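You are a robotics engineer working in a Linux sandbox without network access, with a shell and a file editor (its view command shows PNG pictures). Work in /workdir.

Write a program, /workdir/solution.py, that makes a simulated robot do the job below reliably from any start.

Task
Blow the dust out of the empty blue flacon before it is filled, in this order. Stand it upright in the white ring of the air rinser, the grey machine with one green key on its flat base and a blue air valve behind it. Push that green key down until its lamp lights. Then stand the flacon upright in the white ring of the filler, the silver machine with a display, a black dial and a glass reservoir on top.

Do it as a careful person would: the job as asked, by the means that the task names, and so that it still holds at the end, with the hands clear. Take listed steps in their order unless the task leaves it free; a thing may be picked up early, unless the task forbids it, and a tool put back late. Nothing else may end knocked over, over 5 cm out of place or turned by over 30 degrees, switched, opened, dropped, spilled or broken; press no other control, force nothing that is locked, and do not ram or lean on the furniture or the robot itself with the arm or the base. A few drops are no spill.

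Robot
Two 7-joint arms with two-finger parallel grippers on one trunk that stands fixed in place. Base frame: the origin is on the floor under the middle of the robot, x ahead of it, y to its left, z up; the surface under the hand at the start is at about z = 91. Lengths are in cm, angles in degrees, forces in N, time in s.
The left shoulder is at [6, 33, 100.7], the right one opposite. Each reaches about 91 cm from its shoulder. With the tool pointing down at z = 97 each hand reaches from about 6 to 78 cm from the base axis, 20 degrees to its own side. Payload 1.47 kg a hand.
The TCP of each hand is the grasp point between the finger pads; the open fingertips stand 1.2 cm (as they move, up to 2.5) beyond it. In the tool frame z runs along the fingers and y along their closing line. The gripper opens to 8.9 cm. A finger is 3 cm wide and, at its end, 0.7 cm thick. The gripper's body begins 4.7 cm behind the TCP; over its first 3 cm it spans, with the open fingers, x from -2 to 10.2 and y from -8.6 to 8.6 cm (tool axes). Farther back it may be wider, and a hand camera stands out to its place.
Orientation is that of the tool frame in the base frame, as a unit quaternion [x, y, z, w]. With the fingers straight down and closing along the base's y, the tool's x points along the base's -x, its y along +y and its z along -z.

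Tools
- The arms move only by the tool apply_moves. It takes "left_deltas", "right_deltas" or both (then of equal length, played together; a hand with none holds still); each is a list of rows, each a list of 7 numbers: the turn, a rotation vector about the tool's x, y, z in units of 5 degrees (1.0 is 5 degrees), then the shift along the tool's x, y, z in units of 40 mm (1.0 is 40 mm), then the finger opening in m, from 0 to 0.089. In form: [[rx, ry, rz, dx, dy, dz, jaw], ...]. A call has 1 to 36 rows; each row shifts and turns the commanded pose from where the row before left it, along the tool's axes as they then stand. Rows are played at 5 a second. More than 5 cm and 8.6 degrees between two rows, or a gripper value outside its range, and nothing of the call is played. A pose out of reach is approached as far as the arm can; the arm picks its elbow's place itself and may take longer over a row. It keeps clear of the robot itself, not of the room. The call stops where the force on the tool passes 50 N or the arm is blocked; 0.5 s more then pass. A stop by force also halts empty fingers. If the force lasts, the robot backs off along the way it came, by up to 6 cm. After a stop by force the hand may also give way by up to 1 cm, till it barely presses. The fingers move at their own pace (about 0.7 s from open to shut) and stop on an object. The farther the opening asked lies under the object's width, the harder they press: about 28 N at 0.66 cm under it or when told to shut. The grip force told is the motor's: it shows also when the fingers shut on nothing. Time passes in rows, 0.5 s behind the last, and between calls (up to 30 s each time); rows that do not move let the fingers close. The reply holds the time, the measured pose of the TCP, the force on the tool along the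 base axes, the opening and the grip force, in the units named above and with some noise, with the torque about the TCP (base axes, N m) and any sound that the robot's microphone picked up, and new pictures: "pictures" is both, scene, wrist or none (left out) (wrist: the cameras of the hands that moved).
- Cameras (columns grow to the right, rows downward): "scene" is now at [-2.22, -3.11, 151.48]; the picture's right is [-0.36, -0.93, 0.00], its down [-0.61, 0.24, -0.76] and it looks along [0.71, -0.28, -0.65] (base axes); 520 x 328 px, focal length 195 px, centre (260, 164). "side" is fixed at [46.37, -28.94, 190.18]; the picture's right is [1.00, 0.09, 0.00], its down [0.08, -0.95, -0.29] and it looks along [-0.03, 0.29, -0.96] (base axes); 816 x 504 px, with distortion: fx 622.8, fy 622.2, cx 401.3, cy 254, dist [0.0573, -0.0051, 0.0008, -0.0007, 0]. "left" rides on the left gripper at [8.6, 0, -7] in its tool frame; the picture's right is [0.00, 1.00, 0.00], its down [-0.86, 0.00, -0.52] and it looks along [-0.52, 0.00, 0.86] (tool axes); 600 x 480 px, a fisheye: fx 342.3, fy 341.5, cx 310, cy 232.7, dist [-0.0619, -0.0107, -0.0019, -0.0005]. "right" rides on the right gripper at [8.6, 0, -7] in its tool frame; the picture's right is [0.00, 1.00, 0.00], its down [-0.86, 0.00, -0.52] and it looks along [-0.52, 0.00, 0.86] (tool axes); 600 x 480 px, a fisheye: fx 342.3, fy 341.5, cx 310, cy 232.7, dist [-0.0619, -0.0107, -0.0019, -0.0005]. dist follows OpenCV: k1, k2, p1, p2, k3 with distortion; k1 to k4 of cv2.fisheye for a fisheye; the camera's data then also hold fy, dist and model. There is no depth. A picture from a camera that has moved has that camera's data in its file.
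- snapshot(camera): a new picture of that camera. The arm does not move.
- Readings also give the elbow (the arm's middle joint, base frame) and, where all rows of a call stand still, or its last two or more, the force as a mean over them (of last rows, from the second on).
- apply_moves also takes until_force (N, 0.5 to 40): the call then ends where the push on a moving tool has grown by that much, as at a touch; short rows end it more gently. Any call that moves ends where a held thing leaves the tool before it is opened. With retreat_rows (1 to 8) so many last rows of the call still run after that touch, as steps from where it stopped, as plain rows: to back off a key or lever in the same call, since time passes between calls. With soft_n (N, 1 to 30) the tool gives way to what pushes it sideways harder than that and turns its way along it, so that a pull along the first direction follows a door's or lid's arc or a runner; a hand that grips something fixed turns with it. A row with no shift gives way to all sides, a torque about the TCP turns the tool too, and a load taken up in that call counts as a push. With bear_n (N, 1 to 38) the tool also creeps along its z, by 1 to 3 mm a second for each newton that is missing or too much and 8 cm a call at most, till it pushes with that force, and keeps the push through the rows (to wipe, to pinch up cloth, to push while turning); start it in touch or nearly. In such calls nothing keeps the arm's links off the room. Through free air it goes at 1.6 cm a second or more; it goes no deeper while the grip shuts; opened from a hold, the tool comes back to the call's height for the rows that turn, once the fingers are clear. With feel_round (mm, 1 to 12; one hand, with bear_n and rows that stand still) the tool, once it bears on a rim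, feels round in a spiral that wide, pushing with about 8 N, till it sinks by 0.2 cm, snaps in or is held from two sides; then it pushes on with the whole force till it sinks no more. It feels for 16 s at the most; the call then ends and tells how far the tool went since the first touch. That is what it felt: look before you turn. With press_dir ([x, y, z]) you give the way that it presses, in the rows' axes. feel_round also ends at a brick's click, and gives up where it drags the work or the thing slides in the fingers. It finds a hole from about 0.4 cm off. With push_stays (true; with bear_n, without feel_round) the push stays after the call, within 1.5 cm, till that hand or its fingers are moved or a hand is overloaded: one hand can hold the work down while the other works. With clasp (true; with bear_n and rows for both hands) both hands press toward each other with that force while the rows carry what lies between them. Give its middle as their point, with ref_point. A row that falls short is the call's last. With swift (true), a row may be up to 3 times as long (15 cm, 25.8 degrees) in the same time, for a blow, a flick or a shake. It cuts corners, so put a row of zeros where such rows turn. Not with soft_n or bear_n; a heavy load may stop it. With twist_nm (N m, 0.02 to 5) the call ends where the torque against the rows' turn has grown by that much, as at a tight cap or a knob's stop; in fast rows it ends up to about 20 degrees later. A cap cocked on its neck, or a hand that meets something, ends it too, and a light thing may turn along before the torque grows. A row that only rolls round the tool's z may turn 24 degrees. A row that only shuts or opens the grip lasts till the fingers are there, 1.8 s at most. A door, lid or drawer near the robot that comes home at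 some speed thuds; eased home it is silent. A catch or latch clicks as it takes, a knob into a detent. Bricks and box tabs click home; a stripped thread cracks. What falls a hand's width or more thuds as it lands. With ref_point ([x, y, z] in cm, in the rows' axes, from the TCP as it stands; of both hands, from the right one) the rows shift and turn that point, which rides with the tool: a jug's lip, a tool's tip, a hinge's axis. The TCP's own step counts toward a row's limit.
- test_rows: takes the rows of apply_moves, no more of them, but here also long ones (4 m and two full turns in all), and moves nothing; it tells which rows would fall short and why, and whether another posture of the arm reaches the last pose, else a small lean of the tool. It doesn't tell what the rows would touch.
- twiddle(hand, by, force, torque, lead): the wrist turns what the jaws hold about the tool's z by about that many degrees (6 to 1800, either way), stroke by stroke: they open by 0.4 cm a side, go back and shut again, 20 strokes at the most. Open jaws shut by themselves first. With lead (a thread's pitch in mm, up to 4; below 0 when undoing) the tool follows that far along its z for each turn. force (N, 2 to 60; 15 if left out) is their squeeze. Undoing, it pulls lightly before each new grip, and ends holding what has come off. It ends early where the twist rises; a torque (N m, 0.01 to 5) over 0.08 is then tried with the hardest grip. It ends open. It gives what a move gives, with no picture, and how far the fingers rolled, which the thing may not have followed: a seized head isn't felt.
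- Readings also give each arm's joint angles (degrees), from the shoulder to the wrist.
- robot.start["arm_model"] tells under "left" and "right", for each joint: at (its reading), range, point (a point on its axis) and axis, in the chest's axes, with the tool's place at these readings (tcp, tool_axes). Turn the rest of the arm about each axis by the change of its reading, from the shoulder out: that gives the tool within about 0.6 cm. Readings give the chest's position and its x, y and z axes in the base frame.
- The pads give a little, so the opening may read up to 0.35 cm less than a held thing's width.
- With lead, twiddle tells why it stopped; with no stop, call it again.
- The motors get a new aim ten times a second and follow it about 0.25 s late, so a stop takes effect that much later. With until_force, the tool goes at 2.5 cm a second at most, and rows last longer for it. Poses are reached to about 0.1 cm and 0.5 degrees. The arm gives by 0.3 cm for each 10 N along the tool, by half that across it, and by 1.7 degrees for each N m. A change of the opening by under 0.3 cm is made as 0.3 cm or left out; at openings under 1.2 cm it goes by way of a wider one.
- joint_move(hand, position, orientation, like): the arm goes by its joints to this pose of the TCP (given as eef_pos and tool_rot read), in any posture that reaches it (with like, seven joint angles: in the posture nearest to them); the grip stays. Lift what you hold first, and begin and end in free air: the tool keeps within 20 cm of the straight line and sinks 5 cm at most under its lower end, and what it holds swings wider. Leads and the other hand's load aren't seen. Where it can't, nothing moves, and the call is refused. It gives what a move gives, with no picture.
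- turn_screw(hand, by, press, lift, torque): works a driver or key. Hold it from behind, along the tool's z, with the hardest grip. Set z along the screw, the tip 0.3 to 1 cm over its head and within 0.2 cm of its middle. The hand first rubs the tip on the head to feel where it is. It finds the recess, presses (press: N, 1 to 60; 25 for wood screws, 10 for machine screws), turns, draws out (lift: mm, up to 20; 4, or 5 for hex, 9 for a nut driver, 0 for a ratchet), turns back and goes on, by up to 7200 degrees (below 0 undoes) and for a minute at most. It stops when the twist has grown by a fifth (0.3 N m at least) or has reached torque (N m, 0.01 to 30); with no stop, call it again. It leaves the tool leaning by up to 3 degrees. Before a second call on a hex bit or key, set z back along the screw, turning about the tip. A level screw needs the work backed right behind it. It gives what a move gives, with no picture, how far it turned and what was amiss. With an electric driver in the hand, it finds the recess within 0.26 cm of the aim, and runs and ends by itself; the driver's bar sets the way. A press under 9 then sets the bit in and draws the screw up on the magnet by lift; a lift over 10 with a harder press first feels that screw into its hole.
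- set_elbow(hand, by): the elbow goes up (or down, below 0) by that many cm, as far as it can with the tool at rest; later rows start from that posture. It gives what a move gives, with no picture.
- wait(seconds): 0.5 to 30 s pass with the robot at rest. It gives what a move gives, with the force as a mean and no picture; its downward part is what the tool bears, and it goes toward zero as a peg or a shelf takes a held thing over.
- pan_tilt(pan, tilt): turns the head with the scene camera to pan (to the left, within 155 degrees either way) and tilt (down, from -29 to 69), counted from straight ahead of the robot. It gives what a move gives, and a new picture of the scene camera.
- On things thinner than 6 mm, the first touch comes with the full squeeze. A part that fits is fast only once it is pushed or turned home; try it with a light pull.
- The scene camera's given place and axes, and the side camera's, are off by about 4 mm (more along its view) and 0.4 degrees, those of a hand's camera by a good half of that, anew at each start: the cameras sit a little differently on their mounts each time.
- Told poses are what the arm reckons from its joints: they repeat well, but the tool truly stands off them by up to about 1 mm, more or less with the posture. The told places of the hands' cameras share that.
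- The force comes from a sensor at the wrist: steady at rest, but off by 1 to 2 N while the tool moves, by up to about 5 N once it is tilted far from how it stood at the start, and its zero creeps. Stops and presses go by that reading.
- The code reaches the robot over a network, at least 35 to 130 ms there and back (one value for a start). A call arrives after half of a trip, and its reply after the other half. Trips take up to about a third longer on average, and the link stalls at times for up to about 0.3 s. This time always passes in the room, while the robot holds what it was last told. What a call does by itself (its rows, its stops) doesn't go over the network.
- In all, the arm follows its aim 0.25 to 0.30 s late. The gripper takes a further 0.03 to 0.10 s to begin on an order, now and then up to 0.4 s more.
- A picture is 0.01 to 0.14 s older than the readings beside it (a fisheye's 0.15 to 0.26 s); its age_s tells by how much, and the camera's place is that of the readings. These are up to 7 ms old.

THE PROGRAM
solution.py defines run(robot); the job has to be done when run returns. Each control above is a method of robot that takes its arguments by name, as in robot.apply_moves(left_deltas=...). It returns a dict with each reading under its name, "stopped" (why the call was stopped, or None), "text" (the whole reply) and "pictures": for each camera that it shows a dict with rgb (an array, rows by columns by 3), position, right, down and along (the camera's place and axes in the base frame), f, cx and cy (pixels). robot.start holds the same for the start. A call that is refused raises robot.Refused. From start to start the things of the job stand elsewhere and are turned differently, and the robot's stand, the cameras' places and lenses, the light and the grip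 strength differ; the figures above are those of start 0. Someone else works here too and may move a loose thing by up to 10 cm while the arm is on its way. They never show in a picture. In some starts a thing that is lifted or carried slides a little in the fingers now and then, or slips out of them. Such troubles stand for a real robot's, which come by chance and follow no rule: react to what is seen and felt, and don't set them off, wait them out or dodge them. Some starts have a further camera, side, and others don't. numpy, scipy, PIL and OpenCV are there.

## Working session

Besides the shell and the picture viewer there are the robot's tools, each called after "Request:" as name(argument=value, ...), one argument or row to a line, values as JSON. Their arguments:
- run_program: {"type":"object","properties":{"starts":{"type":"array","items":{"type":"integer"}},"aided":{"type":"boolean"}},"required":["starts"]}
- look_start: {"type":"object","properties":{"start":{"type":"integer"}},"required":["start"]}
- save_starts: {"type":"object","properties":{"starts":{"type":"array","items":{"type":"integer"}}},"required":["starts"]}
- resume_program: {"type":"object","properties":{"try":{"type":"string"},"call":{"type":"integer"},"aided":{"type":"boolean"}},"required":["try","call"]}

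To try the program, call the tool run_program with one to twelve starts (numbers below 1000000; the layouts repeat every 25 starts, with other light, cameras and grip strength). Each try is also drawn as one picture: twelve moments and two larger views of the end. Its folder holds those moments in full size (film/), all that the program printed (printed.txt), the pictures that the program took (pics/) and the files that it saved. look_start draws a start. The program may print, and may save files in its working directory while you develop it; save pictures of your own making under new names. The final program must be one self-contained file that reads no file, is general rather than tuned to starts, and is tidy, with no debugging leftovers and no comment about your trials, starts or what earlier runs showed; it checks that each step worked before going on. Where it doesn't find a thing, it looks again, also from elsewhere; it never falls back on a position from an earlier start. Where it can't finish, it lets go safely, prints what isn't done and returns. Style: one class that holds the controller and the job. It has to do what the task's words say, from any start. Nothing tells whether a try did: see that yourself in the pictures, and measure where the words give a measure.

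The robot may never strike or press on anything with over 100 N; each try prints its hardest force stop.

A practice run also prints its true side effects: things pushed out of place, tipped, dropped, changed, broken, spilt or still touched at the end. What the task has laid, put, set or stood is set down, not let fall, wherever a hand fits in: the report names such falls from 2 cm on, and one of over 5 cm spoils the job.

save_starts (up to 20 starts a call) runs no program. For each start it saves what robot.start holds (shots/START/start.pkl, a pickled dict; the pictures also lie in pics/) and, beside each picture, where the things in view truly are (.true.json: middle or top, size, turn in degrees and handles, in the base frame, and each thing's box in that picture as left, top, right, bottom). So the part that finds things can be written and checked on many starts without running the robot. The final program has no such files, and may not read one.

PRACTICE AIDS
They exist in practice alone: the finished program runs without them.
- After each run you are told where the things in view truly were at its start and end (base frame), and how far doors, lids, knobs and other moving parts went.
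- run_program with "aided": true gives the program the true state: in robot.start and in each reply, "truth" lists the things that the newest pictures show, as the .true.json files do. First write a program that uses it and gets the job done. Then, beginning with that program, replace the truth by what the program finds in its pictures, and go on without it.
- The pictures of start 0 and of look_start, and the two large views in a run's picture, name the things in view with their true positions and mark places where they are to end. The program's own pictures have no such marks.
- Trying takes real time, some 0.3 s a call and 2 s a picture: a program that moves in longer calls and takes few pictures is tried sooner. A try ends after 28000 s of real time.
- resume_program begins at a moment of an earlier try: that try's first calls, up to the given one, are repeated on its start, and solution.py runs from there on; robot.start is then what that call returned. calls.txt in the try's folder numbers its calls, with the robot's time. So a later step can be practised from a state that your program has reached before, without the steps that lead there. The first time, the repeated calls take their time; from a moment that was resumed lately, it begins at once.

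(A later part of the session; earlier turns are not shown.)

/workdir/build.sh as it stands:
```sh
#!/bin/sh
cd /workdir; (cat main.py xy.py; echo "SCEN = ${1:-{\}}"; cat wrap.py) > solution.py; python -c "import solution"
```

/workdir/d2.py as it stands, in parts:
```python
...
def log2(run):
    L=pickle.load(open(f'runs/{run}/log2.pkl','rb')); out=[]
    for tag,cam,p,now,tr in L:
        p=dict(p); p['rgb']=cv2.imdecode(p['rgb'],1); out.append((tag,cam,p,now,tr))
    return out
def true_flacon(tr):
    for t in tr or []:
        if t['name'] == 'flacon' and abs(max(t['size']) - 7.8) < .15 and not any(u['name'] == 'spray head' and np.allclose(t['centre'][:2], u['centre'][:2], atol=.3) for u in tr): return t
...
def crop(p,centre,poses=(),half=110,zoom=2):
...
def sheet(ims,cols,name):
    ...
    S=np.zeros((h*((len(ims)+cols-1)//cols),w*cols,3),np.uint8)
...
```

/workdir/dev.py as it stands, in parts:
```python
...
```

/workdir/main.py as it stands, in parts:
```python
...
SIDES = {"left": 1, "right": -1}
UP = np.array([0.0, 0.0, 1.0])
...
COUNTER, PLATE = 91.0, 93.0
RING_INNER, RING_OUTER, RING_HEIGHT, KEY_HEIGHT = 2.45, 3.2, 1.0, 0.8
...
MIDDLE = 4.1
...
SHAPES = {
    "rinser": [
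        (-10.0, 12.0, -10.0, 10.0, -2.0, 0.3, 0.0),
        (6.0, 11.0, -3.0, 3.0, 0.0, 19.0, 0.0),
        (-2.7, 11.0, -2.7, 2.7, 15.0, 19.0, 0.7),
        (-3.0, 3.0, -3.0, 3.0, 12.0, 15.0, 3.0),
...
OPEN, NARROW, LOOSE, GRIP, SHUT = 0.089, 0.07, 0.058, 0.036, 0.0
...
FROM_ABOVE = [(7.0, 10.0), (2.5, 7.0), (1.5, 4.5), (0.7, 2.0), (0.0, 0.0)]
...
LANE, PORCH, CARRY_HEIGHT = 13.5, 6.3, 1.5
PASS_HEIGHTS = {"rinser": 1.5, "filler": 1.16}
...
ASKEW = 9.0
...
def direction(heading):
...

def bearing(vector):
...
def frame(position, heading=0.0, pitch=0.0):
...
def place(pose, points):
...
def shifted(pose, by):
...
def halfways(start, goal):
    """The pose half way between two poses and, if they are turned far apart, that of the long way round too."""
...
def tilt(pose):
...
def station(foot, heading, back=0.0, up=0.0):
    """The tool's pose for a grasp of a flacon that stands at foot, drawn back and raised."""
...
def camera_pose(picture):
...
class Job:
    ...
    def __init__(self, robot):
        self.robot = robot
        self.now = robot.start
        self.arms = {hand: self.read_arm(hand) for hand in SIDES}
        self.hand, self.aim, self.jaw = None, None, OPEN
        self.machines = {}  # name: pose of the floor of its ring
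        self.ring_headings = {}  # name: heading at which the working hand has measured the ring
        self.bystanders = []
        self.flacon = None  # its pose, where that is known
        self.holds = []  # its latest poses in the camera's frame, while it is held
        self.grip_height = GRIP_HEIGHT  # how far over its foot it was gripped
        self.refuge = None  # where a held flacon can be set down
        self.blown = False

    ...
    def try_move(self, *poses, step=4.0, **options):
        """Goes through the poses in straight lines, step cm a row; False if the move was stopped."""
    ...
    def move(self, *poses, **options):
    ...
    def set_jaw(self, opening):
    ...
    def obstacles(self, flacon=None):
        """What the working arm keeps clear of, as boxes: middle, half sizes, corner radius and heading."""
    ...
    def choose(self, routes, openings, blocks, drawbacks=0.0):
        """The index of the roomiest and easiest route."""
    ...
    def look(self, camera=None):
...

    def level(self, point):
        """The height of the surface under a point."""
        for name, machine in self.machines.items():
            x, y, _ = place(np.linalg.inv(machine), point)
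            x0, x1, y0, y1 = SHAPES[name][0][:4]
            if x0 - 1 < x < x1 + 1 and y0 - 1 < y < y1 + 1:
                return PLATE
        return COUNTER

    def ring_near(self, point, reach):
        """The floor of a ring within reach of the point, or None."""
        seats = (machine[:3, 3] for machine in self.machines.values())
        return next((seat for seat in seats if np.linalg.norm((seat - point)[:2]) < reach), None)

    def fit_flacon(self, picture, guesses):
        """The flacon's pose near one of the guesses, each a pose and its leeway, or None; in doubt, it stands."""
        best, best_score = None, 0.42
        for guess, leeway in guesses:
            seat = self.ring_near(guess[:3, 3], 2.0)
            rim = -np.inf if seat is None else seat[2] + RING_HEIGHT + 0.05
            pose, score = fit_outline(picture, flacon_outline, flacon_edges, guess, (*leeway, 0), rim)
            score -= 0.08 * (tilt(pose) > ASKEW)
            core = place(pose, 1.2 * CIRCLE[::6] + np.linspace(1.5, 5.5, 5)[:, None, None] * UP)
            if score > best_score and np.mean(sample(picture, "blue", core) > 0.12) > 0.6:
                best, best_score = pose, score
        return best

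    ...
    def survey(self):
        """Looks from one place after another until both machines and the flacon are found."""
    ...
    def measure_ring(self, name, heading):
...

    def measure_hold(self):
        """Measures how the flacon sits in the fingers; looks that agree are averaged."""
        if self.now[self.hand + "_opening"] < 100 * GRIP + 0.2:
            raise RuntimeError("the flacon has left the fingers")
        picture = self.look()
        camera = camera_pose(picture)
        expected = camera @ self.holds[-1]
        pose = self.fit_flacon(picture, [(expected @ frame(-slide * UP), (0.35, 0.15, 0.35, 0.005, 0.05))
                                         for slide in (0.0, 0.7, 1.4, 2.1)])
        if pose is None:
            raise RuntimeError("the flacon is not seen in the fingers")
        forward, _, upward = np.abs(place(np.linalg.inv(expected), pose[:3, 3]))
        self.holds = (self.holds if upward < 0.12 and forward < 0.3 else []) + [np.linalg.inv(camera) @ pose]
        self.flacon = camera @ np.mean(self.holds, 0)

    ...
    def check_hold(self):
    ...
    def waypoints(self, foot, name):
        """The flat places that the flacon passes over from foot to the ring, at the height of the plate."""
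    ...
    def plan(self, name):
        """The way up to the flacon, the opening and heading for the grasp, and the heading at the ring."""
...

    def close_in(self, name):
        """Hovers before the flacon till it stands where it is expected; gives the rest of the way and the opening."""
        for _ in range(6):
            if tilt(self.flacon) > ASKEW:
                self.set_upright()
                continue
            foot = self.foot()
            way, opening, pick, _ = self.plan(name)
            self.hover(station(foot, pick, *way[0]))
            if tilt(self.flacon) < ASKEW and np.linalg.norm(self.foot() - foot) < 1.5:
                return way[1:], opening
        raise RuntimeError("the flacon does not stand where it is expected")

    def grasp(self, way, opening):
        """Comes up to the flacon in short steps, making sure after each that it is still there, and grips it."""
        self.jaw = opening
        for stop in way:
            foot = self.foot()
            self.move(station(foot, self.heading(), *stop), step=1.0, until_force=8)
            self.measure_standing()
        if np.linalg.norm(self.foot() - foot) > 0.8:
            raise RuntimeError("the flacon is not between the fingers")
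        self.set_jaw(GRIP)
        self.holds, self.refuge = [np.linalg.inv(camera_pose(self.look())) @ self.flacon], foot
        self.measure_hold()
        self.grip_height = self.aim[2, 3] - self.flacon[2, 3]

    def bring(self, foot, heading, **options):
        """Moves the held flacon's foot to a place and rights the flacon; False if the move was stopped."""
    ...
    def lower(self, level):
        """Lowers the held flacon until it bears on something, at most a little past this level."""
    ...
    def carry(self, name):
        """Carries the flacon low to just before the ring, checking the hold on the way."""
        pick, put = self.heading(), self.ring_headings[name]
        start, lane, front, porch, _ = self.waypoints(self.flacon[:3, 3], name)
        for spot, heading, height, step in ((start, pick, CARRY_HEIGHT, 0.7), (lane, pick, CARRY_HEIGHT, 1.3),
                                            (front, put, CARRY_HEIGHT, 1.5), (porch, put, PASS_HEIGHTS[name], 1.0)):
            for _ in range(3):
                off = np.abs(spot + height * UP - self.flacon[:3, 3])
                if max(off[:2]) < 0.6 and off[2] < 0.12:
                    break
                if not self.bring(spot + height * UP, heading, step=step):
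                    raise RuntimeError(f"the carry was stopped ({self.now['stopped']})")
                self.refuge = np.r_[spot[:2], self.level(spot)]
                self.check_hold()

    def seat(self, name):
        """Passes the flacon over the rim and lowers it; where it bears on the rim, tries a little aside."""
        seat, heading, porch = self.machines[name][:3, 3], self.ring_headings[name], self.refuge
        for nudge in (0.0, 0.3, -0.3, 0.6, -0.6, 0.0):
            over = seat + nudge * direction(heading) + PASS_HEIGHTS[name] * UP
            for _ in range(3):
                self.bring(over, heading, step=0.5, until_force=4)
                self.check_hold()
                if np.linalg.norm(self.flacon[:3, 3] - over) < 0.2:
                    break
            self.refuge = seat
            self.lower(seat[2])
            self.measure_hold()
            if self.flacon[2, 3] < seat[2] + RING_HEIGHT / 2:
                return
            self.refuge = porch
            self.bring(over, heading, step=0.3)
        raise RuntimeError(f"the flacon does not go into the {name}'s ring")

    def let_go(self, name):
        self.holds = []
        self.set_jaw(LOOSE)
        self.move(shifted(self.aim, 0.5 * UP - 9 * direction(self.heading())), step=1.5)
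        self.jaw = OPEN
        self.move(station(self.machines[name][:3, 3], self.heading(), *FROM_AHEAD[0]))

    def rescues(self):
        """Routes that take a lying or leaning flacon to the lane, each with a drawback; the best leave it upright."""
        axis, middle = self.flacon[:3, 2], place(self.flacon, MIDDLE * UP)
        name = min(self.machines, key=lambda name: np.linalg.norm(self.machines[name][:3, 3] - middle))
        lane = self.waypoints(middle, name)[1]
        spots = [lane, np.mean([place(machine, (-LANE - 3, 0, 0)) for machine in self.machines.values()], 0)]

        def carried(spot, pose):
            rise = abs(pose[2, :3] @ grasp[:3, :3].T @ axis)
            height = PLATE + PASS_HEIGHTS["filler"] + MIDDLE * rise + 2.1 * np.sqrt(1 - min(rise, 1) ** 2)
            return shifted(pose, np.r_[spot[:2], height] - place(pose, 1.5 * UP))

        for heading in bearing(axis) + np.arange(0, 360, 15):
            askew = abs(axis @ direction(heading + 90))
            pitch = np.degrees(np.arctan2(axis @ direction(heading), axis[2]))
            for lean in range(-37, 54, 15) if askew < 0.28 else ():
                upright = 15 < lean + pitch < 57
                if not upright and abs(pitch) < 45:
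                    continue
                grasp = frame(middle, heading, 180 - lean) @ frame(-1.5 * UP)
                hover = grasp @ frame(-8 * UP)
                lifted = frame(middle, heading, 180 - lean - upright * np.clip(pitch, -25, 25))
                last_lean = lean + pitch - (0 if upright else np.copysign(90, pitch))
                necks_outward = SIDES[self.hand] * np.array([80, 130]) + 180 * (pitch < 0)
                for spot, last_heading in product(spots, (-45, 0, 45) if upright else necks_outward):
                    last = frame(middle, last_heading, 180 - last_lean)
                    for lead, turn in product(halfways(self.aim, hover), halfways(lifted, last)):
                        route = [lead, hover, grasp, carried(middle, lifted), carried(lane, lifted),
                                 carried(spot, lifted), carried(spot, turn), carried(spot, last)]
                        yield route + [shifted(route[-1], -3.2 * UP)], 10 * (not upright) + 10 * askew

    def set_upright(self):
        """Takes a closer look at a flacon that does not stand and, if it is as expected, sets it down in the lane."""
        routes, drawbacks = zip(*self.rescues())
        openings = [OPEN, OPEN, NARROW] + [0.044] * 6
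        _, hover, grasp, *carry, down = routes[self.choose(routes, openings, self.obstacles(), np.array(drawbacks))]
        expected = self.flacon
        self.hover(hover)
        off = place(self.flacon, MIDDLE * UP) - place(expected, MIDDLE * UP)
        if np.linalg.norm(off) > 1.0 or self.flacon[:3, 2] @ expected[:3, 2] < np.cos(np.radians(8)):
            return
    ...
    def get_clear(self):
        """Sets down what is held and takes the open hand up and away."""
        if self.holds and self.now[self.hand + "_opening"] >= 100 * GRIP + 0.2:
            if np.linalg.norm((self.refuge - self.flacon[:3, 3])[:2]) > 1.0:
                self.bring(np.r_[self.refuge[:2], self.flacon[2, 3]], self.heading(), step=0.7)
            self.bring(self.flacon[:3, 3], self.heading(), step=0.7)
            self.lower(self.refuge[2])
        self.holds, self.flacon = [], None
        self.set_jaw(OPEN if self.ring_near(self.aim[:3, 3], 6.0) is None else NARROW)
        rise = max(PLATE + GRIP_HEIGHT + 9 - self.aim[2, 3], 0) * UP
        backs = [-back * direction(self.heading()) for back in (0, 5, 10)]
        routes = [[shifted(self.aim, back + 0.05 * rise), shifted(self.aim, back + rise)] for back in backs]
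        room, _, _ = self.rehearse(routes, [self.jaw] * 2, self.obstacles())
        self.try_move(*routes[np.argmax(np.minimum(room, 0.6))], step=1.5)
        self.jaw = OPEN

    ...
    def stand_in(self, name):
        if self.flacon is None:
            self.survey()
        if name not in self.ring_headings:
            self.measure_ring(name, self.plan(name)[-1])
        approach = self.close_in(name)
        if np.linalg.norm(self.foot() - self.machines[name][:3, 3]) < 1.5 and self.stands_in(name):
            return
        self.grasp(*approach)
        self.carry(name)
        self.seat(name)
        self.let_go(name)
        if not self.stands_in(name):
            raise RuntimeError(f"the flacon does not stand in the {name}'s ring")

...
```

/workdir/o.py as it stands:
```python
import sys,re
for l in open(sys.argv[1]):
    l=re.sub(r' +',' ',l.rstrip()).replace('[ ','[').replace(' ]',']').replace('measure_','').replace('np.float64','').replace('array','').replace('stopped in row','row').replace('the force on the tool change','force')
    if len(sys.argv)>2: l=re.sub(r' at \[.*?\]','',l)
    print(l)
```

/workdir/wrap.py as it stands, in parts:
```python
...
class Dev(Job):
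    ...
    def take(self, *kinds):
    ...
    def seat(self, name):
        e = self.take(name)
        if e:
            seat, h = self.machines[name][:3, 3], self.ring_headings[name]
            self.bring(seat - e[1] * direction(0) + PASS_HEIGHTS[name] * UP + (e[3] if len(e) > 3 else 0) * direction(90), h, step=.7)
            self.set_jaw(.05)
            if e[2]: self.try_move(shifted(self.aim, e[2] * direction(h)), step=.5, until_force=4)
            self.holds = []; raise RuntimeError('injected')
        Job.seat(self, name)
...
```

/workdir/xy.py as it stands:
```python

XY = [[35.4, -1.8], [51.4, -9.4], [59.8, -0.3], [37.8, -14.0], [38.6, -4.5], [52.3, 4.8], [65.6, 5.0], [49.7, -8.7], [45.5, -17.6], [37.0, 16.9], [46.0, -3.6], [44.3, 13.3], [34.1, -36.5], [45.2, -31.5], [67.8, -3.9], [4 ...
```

```bash
cd /workdir && for s in 0 1 3 6 8; do echo == $s; python o.py runs/011_start$s/out.txt 1 | grep -E 'INJ|survey|hover|upright|Setb|no way' | sed 's/ op[0-9.]*//; s/ rel \[[^]]*\]//' | head -$([ $s = 6 ] && echo 9 || echo 22) | cut -c1-110; done
```

```text
== 0
INJECT ('tip', 0, 2.5)
 0 7.1 survey q0.62 ax [-1.1 0.1] err [0.13 0.05 -0.26] tilt 0
Setback: injected.
 1 22.8 survey q0.72 ax TILT 91 to -1 err [-0.1 -0.02 -0.06] tilt 92
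 set_upright #0/338 room 0.6 strain 0.6 travel 6.1 (-1, -37) (-45, 54)
 3 35.2 hover q0.65 ax TILT 90 to -1 err [-0.42 -0.14 -0.49] tilt 92
 4 65.0 survey q0.80 ax [0. -0.7] err [-0.19 -0.07 0.08] tilt 0
 5 68.0 hover q0.79 ax [-4.6 -0.3] err [-0.14 -0.12 -0.18] tilt 0
 25 125.3 hover q0.77 ax [-3.9 0.5] err [-0.1 -0.2 -0.07] tilt 0
== 1
INJECT ('tip', 90, 2.5)
 0 7.1 survey q0.82 ax [0.3 -0.3] err [-0.1 0.13 0.07] tilt 0
Setback: injected.
 1 23.4 survey q0.73 ax TILT 89 to 91 err [0.49 0.38 -0.41] tilt 92
 no way set_upright -1.1019778490066527
Setback: the arm finds no free way.
 3 46.2 survey q0.80 ax TILT 90 to 89 err [0.4 -0.35 0.09] tilt 92
 set_upright #12/244 room 1.0 strain 0.0 travel 3.0 (89, -7) (80, -7)
 5 57.8 hover q0.65 ax TILT 92 to 88 err [0.17 -0.07 0.11] tilt 92
 6 86.4 survey q0.78 ax TILT 90 to 82 err [0.18 -0.25 0.15] tilt 92
 set_upright #3/212 room 0.8 strain 0.0 travel 4.3 (82, -37) (45, 53)
 7 92.1 hover q0.77 ax TILT 90 to 80 err [0.28 -0.03 0.07] tilt 92
 8 120.0 survey q0.80 ax [0.7 -0.1] err [0.21 -0.2 0.14] tilt 0
 9 123.2 hover q0.76 ax [-1.3 0.4] err [-0.31 -0.05 0.34] tilt 0
 28 179.0 hover q0.66 ax [-5.5 2.2] err [0.67 -0.1 0.21] tilt 0
== 3
 0 7.0 survey q0.79 ax [1.8 -1.2] err [0.36 -0.17 -1.] tilt 0
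 2 16.2 hover q0.77 ax [0. 0.1] err [-0.03 -0.06 -0.23] tilt 0
INJECT ('rinser', 10.4, 0)
Setback: injected.
 12 49.0 survey q0.65 ax TILT 82 to -167 err [-0.54 -0.9 0.41] tilt 92
 set_upright #12/300 room 1.1 strain 0.1 travel 9.2 (-167, -37) (-45, 45)
 13 58.7 hover q0.72 ax TILT 90 to -175 err [-0.24 -0.1 0.14] tilt 92
 set_upright #6/276 room 0.8 strain 0.5 travel 5.8 (-175, -37) (-45, 53)
 14 63.8 hover q0.73 ax TILT 93 to -175 err [-0.33 -0.06 -0.06] tilt 92
 15 100.5 survey q0.82 ax [-0. 0.1] err [-0.41 -0.19 0.] tilt 0
 16 103.3 hover q0.76 ax [0.5 -0.5] err [0.05 -0.08 -0.28] tilt 0
 35 159.3 hover q0.64 ax [-6.1 -1.5] err [0.38 -0.12 -0.47] tilt 0
INJECT ('filler', 4.2, 0)
Setback: injected.
 46 195.4 survey q0.61 ax TILT 92 to -18 err [1.92 -0.55 -0.25] tilt 93
 set_upright #10/298 room 0.3 strain 0.0 travel 3.1 (-18, -7) (-80, -5)
 47 200.3 hover q0.70 ax TILT 93 to 163 err [-0.25 -0.09 -0.08] tilt 93
 set_upright #0/376 room 0.2 strain 0.0 travel 9.3 (163, -37) (-45, 56)
 48 209.4 hover q0.77 ax TILT 92 to 163 err [-0.27 -0.13 0.11] tilt 93
 49 247.8 survey q0.75 ax [0.8 0.] err [-0.09 -0.12 -0.46] tilt 0
 50 251.1 hover q0.65 ax TILT 7 to 142 err [-0.2 -0.08 -0.25] tilt 0
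== 6
 0 6.5 survey q0.71 ax [-3.8 -1.4] err [-0.39 -0.23 0.25] tilt 0
 2 15.5 hover q0.74 ax [-1. 0.3] err [-0.22 -0.22 -0.02] tilt 0
INJECT ('rinser', 1.5, 0)
Setback: injected.
 13 50.1 survey q0.59 ax TILT 89 to 11 err [1.93 1.15 -0.96] tilt 72
 no way set_upright -1.4471102952957153
Setback: the arm finds no free way.
 14 65.8 survey q0.60 ax TILT 88 to 4 err [2.43 0.67 -1.05] tilt 72
 no way plan -1.3687712788581847
== 8
 0 6.9 survey q0.75 ax [0.3 -0.5] err [-0.15 -0.12 -0.05] tilt 0
 2 16.3 hover q0.78 ax [0.4 0.4] err [-0.44 -0.04 0.05] tilt 0
INJECT ('rinser', 3.0, 0)
Setback: injected.
 13 49.6 survey q0.61 ax [0.2 0.6] err [0.88 1.43 -0.72] tilt 0
 14 53.6 hover q0.70 ax [-6.8 -0.2] err [0.23 -0.11 0.08] tilt 0
 15 55.6 hover q0.70 ax [3.3 0.6] err [-0.44 -0.17 0.07] tilt 0
Setback: the flacon has slid in the fingers.
 24 83.4 survey q0.65 ax [1.7 2.3] err [-0.44 -0.01 -0.06] tilt 0
 25 87.2 hover q0.65 ax [-2.5 0.2] err [-0.62 -0.17 -0.03] tilt 0
 44 138.1 hover q0.69 ax [-2.8 1.4] err [-0.57 -0.11 0.07] tilt 0
INJECT ('filler', 6.3, 6.3)
Setback: injected.
 56 177.7 survey q0.62 ax [1.5 -0.1] err [-0.12 -0.12 0.02] tilt 0
 57 180.5 hover q0.70 ax [-1.3 -0.1] err [-0.4 -0.12 -0.03] tilt 0
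Setback: the flacon has slid in the fingers.
 66 206.1 survey q0.73 ax [2.2 0.4] err [-0.08 -0.11 -0.09] tilt 0
 67 208.9 hover q0.66 ax TILT 7 to 160 err [-0.73 -0.13 0.03] tilt 0
Setback: the flacon is not where it was.
 69 217.0 survey q0.80 ax [0.4 -0.3] err [-0.32 -0.07 0.11] tilt 0
 70 219.9 hover q0.71 ax [-4.9 -0.4] err [-0.47 -0.09 0.06] tilt 0
```

```bash
cd /workdir && python o.py runs/011_start8/out.txt 1 | sed -n '/INJECT/,$p' | grep -B4 'Setback: the' | grep -v '^--' | cut -c1-110; cat > t33.py <<'EOF'
from d2 import *
ims=[]
for run,k in (('011_start6',13),('011_start6',14),('011_start8',15),('011_start8',23),('011_start8',57),('011_start8',65),('011_start8',67),('011_start8',68)):
    tag,cam,p,now,tr=log2(run)[k]; t=true_flacon(tr); print(k,tag,t['centre'],t['tilt'])
    ims.append(crop(p,t['centre'],half=40,zoom=8) [::-1,::-1] if 0 else cv2.resize(crop(p,t['centre'],half=50 if tag=='survey' else 110)[::-1,::-1],(330,330)))
sheet(ims,4,'v.png')
EOF
python t33.py
```

```text
 19 65.5 standing q0.74 op7.00 rel [1.25 -0.07 -3.93] ax [1.8 0.5] err [-0.49 -0.18 -0.05] tilt 0
 21 67.0 hold q0.70 op4.08 rel [1.41 -0.12 -3.91] ax [0.7 0.5] err [-0.48 -0.12 -0.02] tilt 0
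 22 68.3 hold q0.63 op4.08 rel [1.56 -0.11 -3.87] ax [-1.3 0.4] err [-0.43 -0.13 -0.1] tilt 1
 23 71.3 hold q0.67 op4.08 rel [2.2 -0.13 -5.58] ax [1.7 0.3] err [-0.43 -0.07 0.05] tilt 0
Setback: the flacon has slid in the fingers.
 61 189.2 standing q0.66 op8.84 rel [1.22 0.06 -5.24] ax [0.4 0.2] err [-0.5 -0.1 -0.01] tilt 0
 63 190.9 hold q0.63 op4.08 rel [1.29 -0.09 -5.28] ax [0.5 0.1] err [-0.38 -0.13 -0.03] tilt 0
 64 192.6 hold q0.67 op4.08 rel [1.23 -0.07 -5.26] ax [1.3 -0.] err [-0.48 -0.11 -0.01] tilt 0
 65 195.0 hold q0.69 op4.08 rel [1.55 0.03 -6.81] ax [0. -0.1] err [-0.49 -0.11 0.] tilt 1
Setback: the flacon has slid in the fingers.
 66 206.1 survey q0.73 op8.88 rel [15.16 -7.26 -31.09] ax [2.2 0.4] err [-0.08 -0.11 -0.09] tilt 0
 plan #7/19 room 1.1 strain 0.2 travel 3.4
 67 208.9 hover q0.66 op8.88 rel [7.99 0.01 -14.94] ax TILT 7 to 160 err [-0.73 -0.13 0.03] tilt 0
 68 211.9 standing q0.13 op8.88 None err [44.8, -9.4, 94.9] tilt 0
Setback: the flacon is not where it was.
13 survey [63.8, 23.1, 96.1] 72
14 survey [63.8, 23.1, 96.1] 72
15 hover [59.3, 23.1, 97.9] 0
23 measure_hold [49.3, 22.9, 96.7] 0
57 hover [56.3, -17.9, 96.9] 0
65 measure_hold [48.7, -18.2, 96.8] 1
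67 hover [48.8, -18.3, 94.9] 0
68 measure_standing [44.8, -9.4, 94.9] 0
```

View /workdir/v.png

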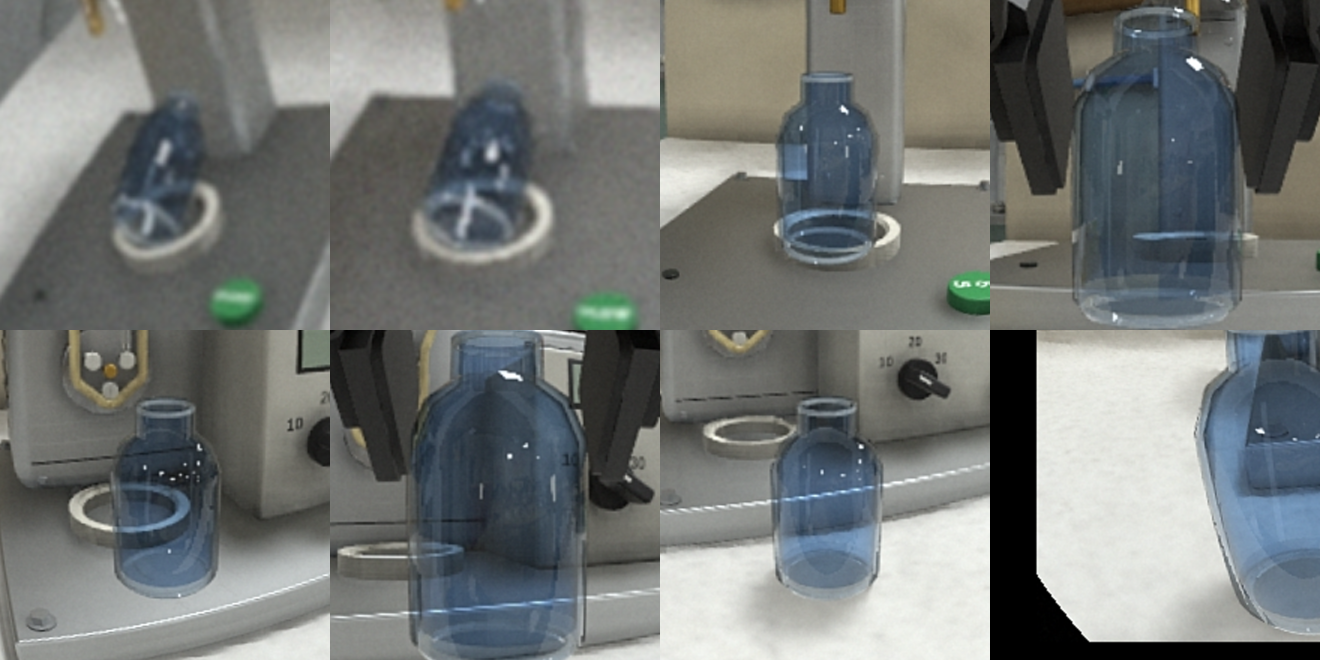

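```bash
cd /workdir && cp main.py main_v3.py && python - <<'EOF'
s=open('main.py').read()
def rep(a,b,n=1):
    global s
    assert s.count(a)==n,(a,s.count(a)); s=s.replace(a,b)
def between(a,b,new):
    global s
    i=s.index(a); j=s.index(b,i); s=s[:i]+new+s[j:]
rep("score -= 0.08 * (tilt(pose) > ASKEW)","score -= 0.08 * (tilt(guess) > ASKEW)")
between("    def level(self, point):","    def ring_near(",'''    def level(self, point, margin=1.0):
        """The height of the surface under a point, or of a base plate within the margin."""
        for name, machine in self.machines.items():
            x, y, _ = place(np.linalg.inv(machine), point)
            x0, x1, y0, y1 = SHAPES[name][0][:4]
            if x0 - margin < x < x1 + margin and y0 - margin < y < y1 + margin:
                return PLATE
        return COUNTER

    def nearest_machine(self, point):
        return min(self.machines, key=lambda name: np.linalg.norm(self.machines[name][:3, 3] - point))

''')
rep('''        if self.now[self.hand + "_opening"] < 100 * GRIP + 0.2:
            raise RuntimeError("the flacon has left the fingers")
''','''        if not self.gripping():
            raise RuntimeError("the flacon has left the fingers")
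''')
rep('''    def measure_hold(self):''','''    def gripping(self):
        return self.jaw == GRIP and self.now[self.hand + "_opening"] > 100 * GRIP + 0.2

    def measure_hold(self):''')
between("        pose = self.fit_flacon(picture, [(expected @ frame(-slide","        if pose is None:\n            raise RuntimeError(\"the flacon is not seen in",'''        slid = [expected @ frame(-slide * UP) for slide in (0.0, 0.7, 1.4, 2.1)]
        pose = self.fit_flacon(picture, [(guess, (0.35, 0.15, 0.35, 0.005, 0.05)) for guess in slid])
        if pose is None or tilt(pose) > ASKEW / 2:
            swings = [self.aim @ frame((0, 0, 0), 0, angle) @ np.linalg.inv(self.aim) for angle in range(-30, 31, 15)]
            guesses = [(swing @ guess, (0.5, 0.15, 0.5, 0.005, 0.12)) for swing in swings for guess in slid[::2]]
            pose = self.fit_flacon(picture, guesses)
''')
between("    def close_in(self, name):","    def grasp(self",'''    def close_in(self, name):
        """Hovers before the flacon till it stands where it is expected; gives the rest of the way and the opening."""
        for _ in range(6):
            if tilt(self.flacon) > ASKEW:
                self.set_upright()
                continue
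            if name not in self.ring_headings:
                self.measure_ring(name, self.plan(name)[-1])
            foot = self.foot()
            way, opening, pick, _ = self.plan(name)
            self.hover(station(foot, pick, *way[0]))
            if tilt(self.flacon) < ASKEW and np.linalg.norm(self.foot() - foot) < 1.5:
                return way[1:], opening
        raise RuntimeError("the flacon does not stand where it is expected")

''')
rep('''        if name not in self.ring_headings:
            self.measure_ring(name, self.plan(name)[-1])
        approach''','''        approach''')
rep("self.holds, self.refuge = [np.linalg.inv(camera_pose(self.look())) @ self.flacon], foot","self.holds = [np.linalg.inv(camera_pose(self.look())) @ self.flacon]")
rep("                self.refuge = np.r_[spot[:2], self.level(spot)]\n","")
rep("        self.refuge = None  # where a held flacon can be set down\n","")
between("    def seat(self, name):","    def let_go(",'''    def pass_to(self, over, heading):
        """Edges the held flacon toward a place, checking the hold after each step and setting the height first."""
        for _ in range(9):
            off = over - self.flacon[:3, 3]
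            if np.linalg.norm(off) < 0.2:
                return
            step = off * UP if abs(off[2]) > 0.16 else off * min(1.0, 2.3 / np.linalg.norm(off))
            self.bring(np.r_[(self.flacon[:3, 3] + step)[:2], over[2]], heading, step=0.5, until_force=4)
            self.check_hold()
        raise RuntimeError("the flacon does not pass over the rim")

    def seat(self, name):
        """Passes the flacon over the rim and lowers it; where it bears on the rim, tries a little aside."""
        seat, heading = self.machines[name][:3, 3], self.ring_headings[name]
        for nudge in (0.0, 0.3, -0.3, 0.6, -0.6):
            self.pass_to(seat + nudge * direction(heading) + PASS_HEIGHTS[name] * UP, heading)
            self.lower(seat[2])
            self.measure_hold()
            if self.flacon[2, 3] < seat[2] + RING_HEIGHT / 2:
                return
        raise RuntimeError(f"the flacon does not go into the {name}'s ring")

''')
between("    def rescues(self):","        self.holds, self.flacon = [], None",'''    def rescues(self):
        """Routes that take a lying or leaning flacon to the lane, each with a drawback; the best leave it upright."""
        axis, middle = self.flacon[:3, 2], place(self.flacon, MIDDLE * UP)
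        lane = self.waypoints(middle, self.nearest_machine(middle))[1]
        spots = [lane, np.mean([place(machine, (-LANE - 3, 0, 0)) for machine in self.machines.values()], 0)]

        def carried(spot, tool):
            flacon = tool @ np.linalg.inv(grasp) @ self.flacon
            angle = np.radians(tilt(flacon))
            height = PLATE + PASS_HEIGHTS["filler"] + MIDDLE * abs(np.cos(angle)) + 2.1 * np.sin(angle)
            return shifted(tool, np.r_[spot[:2], height] - place(flacon, MIDDLE * UP))

        for heading, lean in product(bearing(axis) + np.arange(0, 360, 15), (-37, -20, 0, 20, 37, 53, 60)):
            askew = abs(axis @ direction(heading + 90))
            pitch = np.degrees(np.arctan2(axis @ direction(heading), axis[2]))
            if askew > 0.28:
                continue
            if 15 < lean + pitch < 57:
                drawback, grips, righting = 0, [MIDDLE], np.clip(pitch, -25, 25)
                ends = [(last, lean + pitch) for last in (-45, 0, 45)]
            else:
                drawback, grips, righting = 10, [MIDDLE, 2.0] if abs(pitch) > 45 else [], 0
                ends = [(SIDES[self.hand] * neck + 180 * (pitch < 0), lean + pitch - np.copysign(90, pitch))
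                        for neck in (80, 130)]
            for grip, spot, (last_heading, last_lean) in product(grips, spots, ends):
                grasp = frame(place(self.flacon, grip * UP), heading, 180 - lean) @ frame(-1.5 * UP)
                hover = grasp @ frame(-8 * UP)
                lifted, last = frame(middle, heading, 180 - lean - righting), frame(middle, last_heading, 180 - last_lean)
                for lead, turn in product(halfways(self.aim, hover), halfways(lifted, last)):
                    route = [lead, hover, grasp, carried(middle, lifted), carried(lane, lifted),
                             carried(spot, lifted), carried(spot, turn), carried(spot, last)]
                    yield route + [shifted(route[-1], (COUNTER - PLATE - 1.2) * UP)], drawback + 10 * askew

    def set_upright(self):
        """Looks closer at a flacon that does not stand, takes it by its sides and sets it down in the lane."""
        views = [[station(self.foot(), heading, *FROM_ABOVE[0])] for heading in range(-60, 61, 20)]
        self.hover(*views[self.choose(views, [OPEN], self.obstacles())])
        for _ in range(4):
            if tilt(self.flacon) < ASKEW:
                return
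            expected, (routes, drawbacks) = self.flacon, zip(*self.rescues())
            best = self.choose(routes, [OPEN, OPEN, NARROW] + [0.044] * 6, self.obstacles(), np.array(drawbacks))
            _, hover, grasp, *carry, _ = routes[best]
            self.hover(hover)
            off = place(self.flacon, MIDDLE * UP) - place(expected, MIDDLE * UP)
            if np.linalg.norm(off) < 1.0 and self.flacon[:3, 2] @ expected[:3, 2] > np.cos(np.radians(8)):
                break
        else:
            raise RuntimeError("the fallen flacon is not seen clearly")
        self.jaw = NARROW
        self.move(shifted(grasp, off), step=1.0, until_force=8)
        self.set_jaw(GRIP)
        if not self.gripping():
            raise RuntimeError("the flacon is not between the fingers")
        try:
            self.move(*carry[:2], step=0.7, until_force=10)
            self.move(*carry[2:], step=1.3)
        finally:
            self.try_move(shifted(self.aim, (COUNTER - PLATE - 2.2) * UP), step=0.15, until_force=4)
        self.get_clear()
        self.survey()

    def set_down(self):
        """Sets the held flacon down: on the spot if it is in a ring or over the open counter, else in the lane."""
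        foot = self.flacon[:3, 3]
        name = self.nearest_machine(foot)
        start, lane, *_, seat = self.waypoints(foot, name)
        if np.linalg.norm(foot - seat) > 0.6:
            if self.level(foot, 2.5) == PLATE:
                for spot in (start, lane):
                    self.bring(spot + PASS_HEIGHTS[name] * UP, self.heading(), step=0.7, until_force=10)
            self.bring(self.flacon[:3, 3], self.heading(), step=0.7)
        self.lower(self.level(self.flacon[:3, 3]))

    def get_clear(self):
        """Sets down what is held and takes the open hand up and away."""
        if self.holds and self.gripping():
            self.set_down()
''')
open('main.py','w').write(s)
w=open('wrap.py').read()
w=w.replace('''        e = self.take(name)
        if e:
''','''        e = self.take('low ' + name)
        if e:
            self.aim = shifted(self.aim, -e[1] * UP); self.aim, goal = shifted(self.aim, e[1] * UP), self.aim; self.try_move(goal, step=.3)
        e = self.take(name)
        if e:
''')
open('wrap.py','w').write(w)
EOF
./build.sh "{0:[('low rinser',1.3),('low filler',1.0)], 1:[('rinser',4.5,0),('filler',9.3,0)], 3:[('low filler',-0.5)], 6:[('rinser',1.5,0),('filler',1.5,0)], 15:[('rinser',.9,0,.6),('filler',2,0,1.5)]}"
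```

```text
(no output)
```

Request:
run_program(
  starts=[0,1,3,6,15],
  aided=true,
)

```text
start 0: the program ran to its end; ended at 130 s after 96 calls; force stops 0; side effects: none; picture: runs/012_start0/film.png
truly, at the start (base frame, cm): flacon middle [35.4, -1.8, 94.9], turned -24.0 degrees; air rinser nest top [57.0, 18.0, 93.0], turned -90.0 degrees; blow key of the air rinser middle [51.5, 11.4, 93.4], slid to -0.0 (shut 0.0, open 0.3); filler nest top [57.0, -23.0, 93.0], turned -90.0 degrees; polishing cloth middle [37.7, 34.2, 91.1], its own corners [[46.0, 25.4, 91.1], [46.6, 42.1, 91.2], [29.9, 42.8, 91.1], [29.3, 26.1, 91.2]], 100% lying open; air valve of the air rinser middle [70.8, 18.0, 113.5], turned to 90.0 degrees (shut 0.0, open 90.0); dose dial of the flacon filler middle [52.9, -32.8, 97.2], turned to 0.0 degrees (shut 0.0, open 120.0)
truly, at the end (base frame, cm): flacon middle [57.1, -23.0, 96.9], turned -24.0 degrees; air rinser nest top [57.0, 18.0, 93.0], turned -90.0 degrees; blow key of the air rinser middle [51.5, 11.4, 93.4], slid to -0.0 (shut 0.0, open 0.3); filler nest top [57.0, -23.0, 93.0], turned -90.0 degrees; polishing cloth middle [37.7, 34.2, 91.1], its own corners [[46.0, 25.4, 91.1], [46.6, 42.1, 91.2], [29.9, 42.8, 91.1], [29.3, 26.1, 91.2]], 100% lying open; dose dial of the flacon filler middle [52.9, -32.8, 97.2], turned to 0.0 degrees (shut 0.0, open 120.0); power switch of the flacon filler middle [56.6, -41.0, 105.9], turned to -0.0 degrees (shut 0.0, open 50.0); spray head middle [38.0, -46.0, 99.4], turned 90.0 degrees; fill key of the flacon filler middle [53.6, -40.5, 95.8], slid to -0.0 (shut 0.0, open 0.3)
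truly, parts that move: blow key of the air rinser slides from 0 (shut) to 3 (open) mm: -0 at the start, -0 to 2.6 on the way, -0 at the end; air valve of the air rinser turns from 0 (shut) to 90 (open) degrees: 90 at the start, 90 to 90 on the way, 90 at the end; dose dial of the flacon filler turns from 0 (shut) to 120 (open) degrees: 0 at the start, 0 to 0 on the way, 0 at the end; power switch of the flacon filler turns from 0 (shut) to 50 (open) degrees: -0 at the start, -0 to -0 on the way, -0 at the end; fill key of the flacon filler slides from 0 (shut) to 3 (open) mm: -0 at the start, -0 to -0 on the way, -0 at the end; top left bottling bench drawer slides from 0 (shut) to 475 (open) mm: 0 at the start, 0 to 0 on the way, 0 at the end; second left bottling bench drawer slides from 0 (shut) to 475 (open) mm: 0 at the start, 0 to 0 on the way, 0 at the end
Done: the flacon is blown out and stands in the filler's ring.
time
130.1

start 1: the program ran to its end; ended at 188 s after 107 calls; force stops 0; side effects: flacon tipped; picture: runs/012_start1/film.png
truly, at the start (base frame, cm): flacon middle [51.4, -9.4, 94.9], turned -66.0 degrees; air rinser nest top [57.0, 13.0, 93.0], turned -90.0 degrees; blow key of the air rinser middle [51.5, 6.4, 93.4], slid to -0.0 (shut 0.0, open 0.3); filler nest top [57.0, -28.0, 93.0], turned -90.0 degrees; polishing cloth middle [37.7, 29.2, 91.1], its own corners [[46.0, 20.4, 91.1], [46.6, 37.1, 91.2], [29.9, 37.8, 91.1], [29.3, 21.1, 91.2]], 100% lying open; air valve of the air rinser middle [70.8, 13.0, 113.5], turned to 90.0 degrees (shut 0.0, open 90.0); dose dial of the flacon filler middle [52.9, -37.8, 97.2], turned to 0.0 degrees (shut 0.0, open 120.0); power switch of the flacon filler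 middle [56.6, -46.0, 105.9], turned to -0.0 degrees (shut 0.0, open 50.0); fill key of the flacon filler middle [53.6, -45.5, 95.8], slid to -0.0 (shut 0.0, open 0.3)
truly, at the end (base frame, cm): flacon middle [42.0, 10.6, 93.1], turned -146.0 degrees; air rinser nest top [57.0, 13.0, 93.0], turned -90.0 degrees; blow key of the air rinser middle [51.5, 6.4, 93.4], slid to -0.0 (shut 0.0, open 0.3); filler nest top [57.0, -28.0, 93.0], turned -90.0 degrees; polishing cloth middle [37.7, 29.2, 91.1], its own corners [[46.0, 20.4, 91.1], [46.6, 37.1, 91.2], [29.9, 37.8, 91.1], [29.3, 21.1, 91.2]], 100% lying open; dose dial of the flacon filler middle [52.9, -37.8, 97.2], turned to 0.0 degrees (shut 0.0, open 120.0); air valve of the air rinser middle [70.8, 13.0, 113.5], turned to 90.0 degrees (shut 0.0, open 90.0)
truly, parts that move: blow key of the air rinser slides from 0 (shut) to 3 (open) mm: -0 at the start, -0 to -0 on the way, -0 at the end; air valve of the air rinser turns from 0 (shut) to 90 (open) degrees: 90 at the start, 90 to 90 on the way, 90 at the end; dose dial of the flacon filler turns from 0 (shut) to 120 (open) degrees: 0 at the start, 0 to 0 on the way, 0 at the end; power switch of the flacon filler turns from 0 (shut) to 50 (open) degrees: -0 at the start, -0 to -0 on the way, -0 at the end; fill key of the flacon filler slides from 0 (shut) to 3 (open) mm: -0 at the start, -0 to -0 on the way, -0 at the end; top left bottling bench drawer slides from 0 (shut) to 475 (open) mm: 0 at the start, 0 to 0 on the way, 0 at the end; second left bottling bench drawer slides from 0 (shut) to 475 (open) mm: 0 at the start, 0 to 0 on the way, 0 at the end
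Setback: injected.
Setback: list index out of range.
Setback: list index out of range.
Setback: list index out of range.
Setback: list index out of range.
Setback: list index out of range.
Setback: list index out of range.
Setback: list index out of range.
Setback: list index out of range.
Setback: list index out of range.
Setback: list index out of range.
Setback: list index out of range.
Setback: list index out of range.
Setback: list index out of range.
Not done: the flacon does not stand in the filler's ring and is not blown out.
time
188.2

start 3: the program ran to its end; ended at 123 s after 89 calls; force stops 0; side effects: none; picture: runs/012_start3/film.png
truly, at the start (base frame, cm): flacon middle [37.8, -14.0, 94.9], turned -10.0 degrees; air rinser nest top [62.0, 23.0, 93.0], turned -90.0 degrees; blow key of the air rinser middle [56.5, 16.4, 93.4], slid to -0.0 (shut 0.0, open 0.3); filler nest top [62.0, -18.0, 93.0], turned -90.0 degrees; polishing cloth middle [42.7, 39.2, 91.1], its own corners [[51.0, 30.4, 91.1], [51.6, 47.1, 91.2], [34.9, 47.8, 91.1], [34.3, 31.1, 91.2]], 100% lying open; air valve of the air rinser middle [75.8, 23.0, 113.5], turned to 90.0 degrees (shut 0.0, open 90.0); dose dial of the flacon filler middle [57.9, -27.8, 97.2], turned to 0.0 degrees (shut 0.0, open 120.0)
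truly, at the end (base frame, cm): flacon middle [62.1, -18.0, 96.9], turned 19.0 degrees; air rinser nest top [62.0, 23.0, 93.0], turned -90.0 degrees; blow key of the air rinser middle [56.5, 16.4, 93.4], slid to -0.0 (shut 0.0, open 0.3); filler nest top [62.0, -18.0, 93.0], turned -90.0 degrees; polishing cloth middle [42.7, 39.2, 91.1], its own corners [[51.0, 30.4, 91.1], [51.6, 47.1, 91.2], [34.9, 47.8, 91.1], [34.3, 31.1, 91.2]], 100% lying open; dose dial of the flacon filler middle [57.9, -27.8, 97.2], turned to 0.0 degrees (shut 0.0, open 120.0); power switch of the flacon filler middle [61.6, -36.0, 105.9], turned to -0.0 degrees (shut 0.0, open 50.0); fill key of the flacon filler middle [58.6, -35.5, 95.8], slid to -0.0 (shut 0.0, open 0.3)
truly, parts that move: blow key of the air rinser slides from 0 (shut) to 3 (open) mm: -0 at the start, -0 to 3 on the way, -0 at the end; air valve of the air rinser turns from 0 (shut) to 90 (open) degrees: 90 at the start, 90 to 90 on the way, 90 at the end; dose dial of the flacon filler turns from 0 (shut) to 120 (open) degrees: 0 at the start, 0 to 0 on the way, 0 at the end; power switch of the flacon filler turns from 0 (shut) to 50 (open) degrees: -0 at the start, -0 to -0 on the way, -0 at the end; fill key of the flacon filler slides from 0 (shut) to 3 (open) mm: -0 at the start, -0 to -0 on the way, -0 at the end; top left bottling bench drawer slides from 0 (shut) to 475 (open) mm: 0 at the start, 0 to 0 on the way, 0 at the end; second left bottling bench drawer slides from 0 (shut) to 475 (open) mm: 0 at the start, 0 to 0 on the way, 0 at the end
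Done: the flacon is blown out and stands in the filler's ring.
time
123.3

start 6: the program ran to its end; ended at 198 s after 123 calls; force stops 0; side effects: flacon tipped; picture: runs/012_start6/film.png
truly, at the start (base frame, cm): flacon middle [65.6, 5.0, 94.9], turned 150.0 degrees; air rinser nest top [62.0, 23.0, 93.0], turned -90.0 degrees; blow key of the air rinser middle [56.5, 16.4, 93.4], slid to -0.0 (shut 0.0, open 0.3); filler nest top [62.0, -18.0, 93.0], turned -90.0 degrees; dose dial of the flacon filler middle [57.9, -27.8, 97.2], turned to 0.0 degrees (shut 0.0, open 120.0); polishing cloth middle [42.7, 39.3, 91.1], its own corners [[51.0, 30.4, 91.1], [51.5, 47.1, 91.2], [34.8, 47.8, 91.1], [34.3, 31.1, 91.2]], 100% lying open; power switch of the flacon filler middle [61.6, -36.0, 105.9], turned to -0.0 degrees (shut 0.0, open 50.0); fill key of the flacon filler middle [58.6, -35.5, 95.8], slid to -0.0 (shut 0.0, open 0.3); air valve of the air rinser middle [75.8, 23.0, 113.5], turned to 90.0 degrees (shut 0.0, open 90.0)
truly, at the end (base frame, cm): flacon middle [64.0, 22.6, 96.0], turned -112.0 degrees; air rinser nest top [62.0, 23.0, 93.0], turned -90.0 degrees; blow key of the air rinser middle [56.5, 16.4, 93.4], slid to -0.0 (shut 0.0, open 0.3); filler nest top [62.0, -18.0, 93.0], turned -90.0 degrees; polishing cloth middle [42.7, 39.3, 91.1], its own corners [[51.0, 30.4, 91.1], [51.5, 47.1, 91.2], [34.8, 47.8, 91.1], [34.3, 31.1, 91.2]], 100% lying open; dose dial of the flacon filler middle [57.9, -27.8, 97.2], turned to 0.0 degrees (shut 0.0, open 120.0); power switch of the flacon filler middle [61.6, -36.0, 105.9], turned to -0.0 degrees (shut 0.0, open 50.0); fill key of the flacon filler middle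 [58.6, -35.5, 95.8], slid to -0.0 (shut 0.0, open 0.3)
truly, parts that move: blow key of the air rinser slides from 0 (shut) to 3 (open) mm: -0 at the start, -0 to -0 on the way, -0 at the end; dose dial of the flacon filler turns from 0 (shut) to 120 (open) degrees: 0 at the start, 0 to 0 on the way, 0 at the end; power switch of the flacon filler turns from 0 (shut) to 50 (open) degrees: -0 at the start, -0 to -0 on the way, -0 at the end; fill key of the flacon filler slides from 0 (shut) to 3 (open) mm: -0 at the start, -0 to -0 on the way, -0 at the end; air valve of the air rinser turns from 0 (shut) to 90 (open) degrees: 90 at the start, 90 to 90 on the way, 90 at the end; top left bottling bench drawer slides from 0 (shut) to 475 (open) mm: 0 at the start, 0 to 0 on the way, 0 at the end; second left bottling bench drawer slides from 0 (shut) to 475 (open) mm: 0 at the start, 0 to 0 on the way, 0 at the end; pump switch of the vacuum tester turns from 0 (shut) to 50 (open) degrees: -0 at the start, -0 to -0 on the way, -0 at the end
Setback: the flacon is not where it was.
Setback: the carry was stopped (stopped in row 7 (right hand): the held thing left the tool; the commanded pos
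Setback: injected.
Setback: list index out of range.
Setback: list index out of range.
Setback: list index out of range.
Setback: list index out of range.
Setback: list index out of range.
Setback: list index out of range.
Setback: list index out of range.
Setback: list index out of range.
Setback: list index out of range.
Setback: list index out of range.
Setback: list index out of range.
Not done: the flacon does not stand in the filler's ring and is not blown out.
time
198.5

start 15: the program ran to its end; ended at 185 s after 105 calls; force stops 0; side effects: none; picture: runs/012_start15/film.png
truly, at the start (base frame, cm): flacon middle [43.0, -15.9, 94.9], turned 53.0 degrees; air rinser nest top [57.0, 28.0, 93.0], turned -90.0 degrees; blow key of the air rinser middle [51.5, 21.4, 93.4], slid to -0.0 (shut 0.0, open 0.3); filler nest top [57.0, -13.0, 93.0], turned -90.0 degrees; dose dial of the flacon filler middle [52.9, -22.8, 97.2], turned to 0.0 degrees (shut 0.0, open 120.0); power switch of the flacon filler middle [56.6, -31.0, 105.9], turned to -0.0 degrees (shut 0.0, open 50.0); fill key of the flacon filler middle [53.6, -30.5, 95.8], slid to -0.0 (shut 0.0, open 0.3)
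truly, at the end (base frame, cm): flacon middle [57.3, 27.7, 97.3], turned 112.0 degrees; air rinser nest top [57.0, 28.0, 93.0], turned -90.0 degrees; blow key of the air rinser middle [51.5, 21.4, 93.4], slid to -0.0 (shut 0.0, open 0.3); filler nest top [57.0, -13.0, 93.0], turned -90.0 degrees; dose dial of the flacon filler middle [52.9, -22.8, 97.2], turned to 0.0 degrees (shut 0.0, open 120.0); power switch of the flacon filler middle [56.6, -31.0, 105.9], turned to -0.0 degrees (shut 0.0, open 50.0); polishing cloth middle [37.7, 44.3, 91.1], its own corners [[46.0, 35.4, 91.1], [46.5, 52.1, 91.2], [29.8, 52.8, 91.1], [29.3, 36.1, 91.2]], 100% lying open; fill key of the flacon filler middle [53.6, -30.5, 95.8], slid to -0.0 (shut 0.0, open 0.3)
truly, parts that move: blow key of the air rinser slides from 0 (shut) to 3 (open) mm: -0 at the start, -0 to -0 on the way, -0 at the end; dose dial of the flacon filler turns from 0 (shut) to 120 (open) degrees: 0 at the start, 0 to 0 on the way, 0 at the end; power switch of the flacon filler turns from 0 (shut) to 50 (open) degrees: -0 at the start, -0 to -0 on the way, -0 at the end; fill key of the flacon filler slides from 0 (shut) to 3 (open) mm: -0 at the start, -0 to -0 on the way, -0 at the end; air valve of the air rinser turns from 0 (shut) to 90 (open) degrees: 90 at the start, 90 to 90 on the way, 90 at the end; top left bottling bench drawer slides from 0 (shut) to 475 (open) mm: 0 at the start, 0 to 0 on the way, 0 at the end; second left bottling bench drawer slides from 0 (shut) to 475 (open) mm: 0 at the start, 0 to 0 on the way, 0 at the end; pump switch of the vacuum tester turns from 0 (shut) to 50 (open) degrees: -0 at the start, -0 to -0 on the way, -0 at the end
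Setback: injected.
Setback: list index out of range.
Setback: list index out of range.
Setback: list index out of range.
Setback: list index out of range.
Setback: list index out of range.
Setback: list index out of range.
Setback: list index out of range.
Setback: list index out of range.
Setback: list index out of range.
Setback: list index out of range.
Setback: list index out of range.
Setback: list index out of range.
Setback: list index out of range.
Not done: the flacon does not stand in the filler's ring and is not blown out.
time
184.6
```

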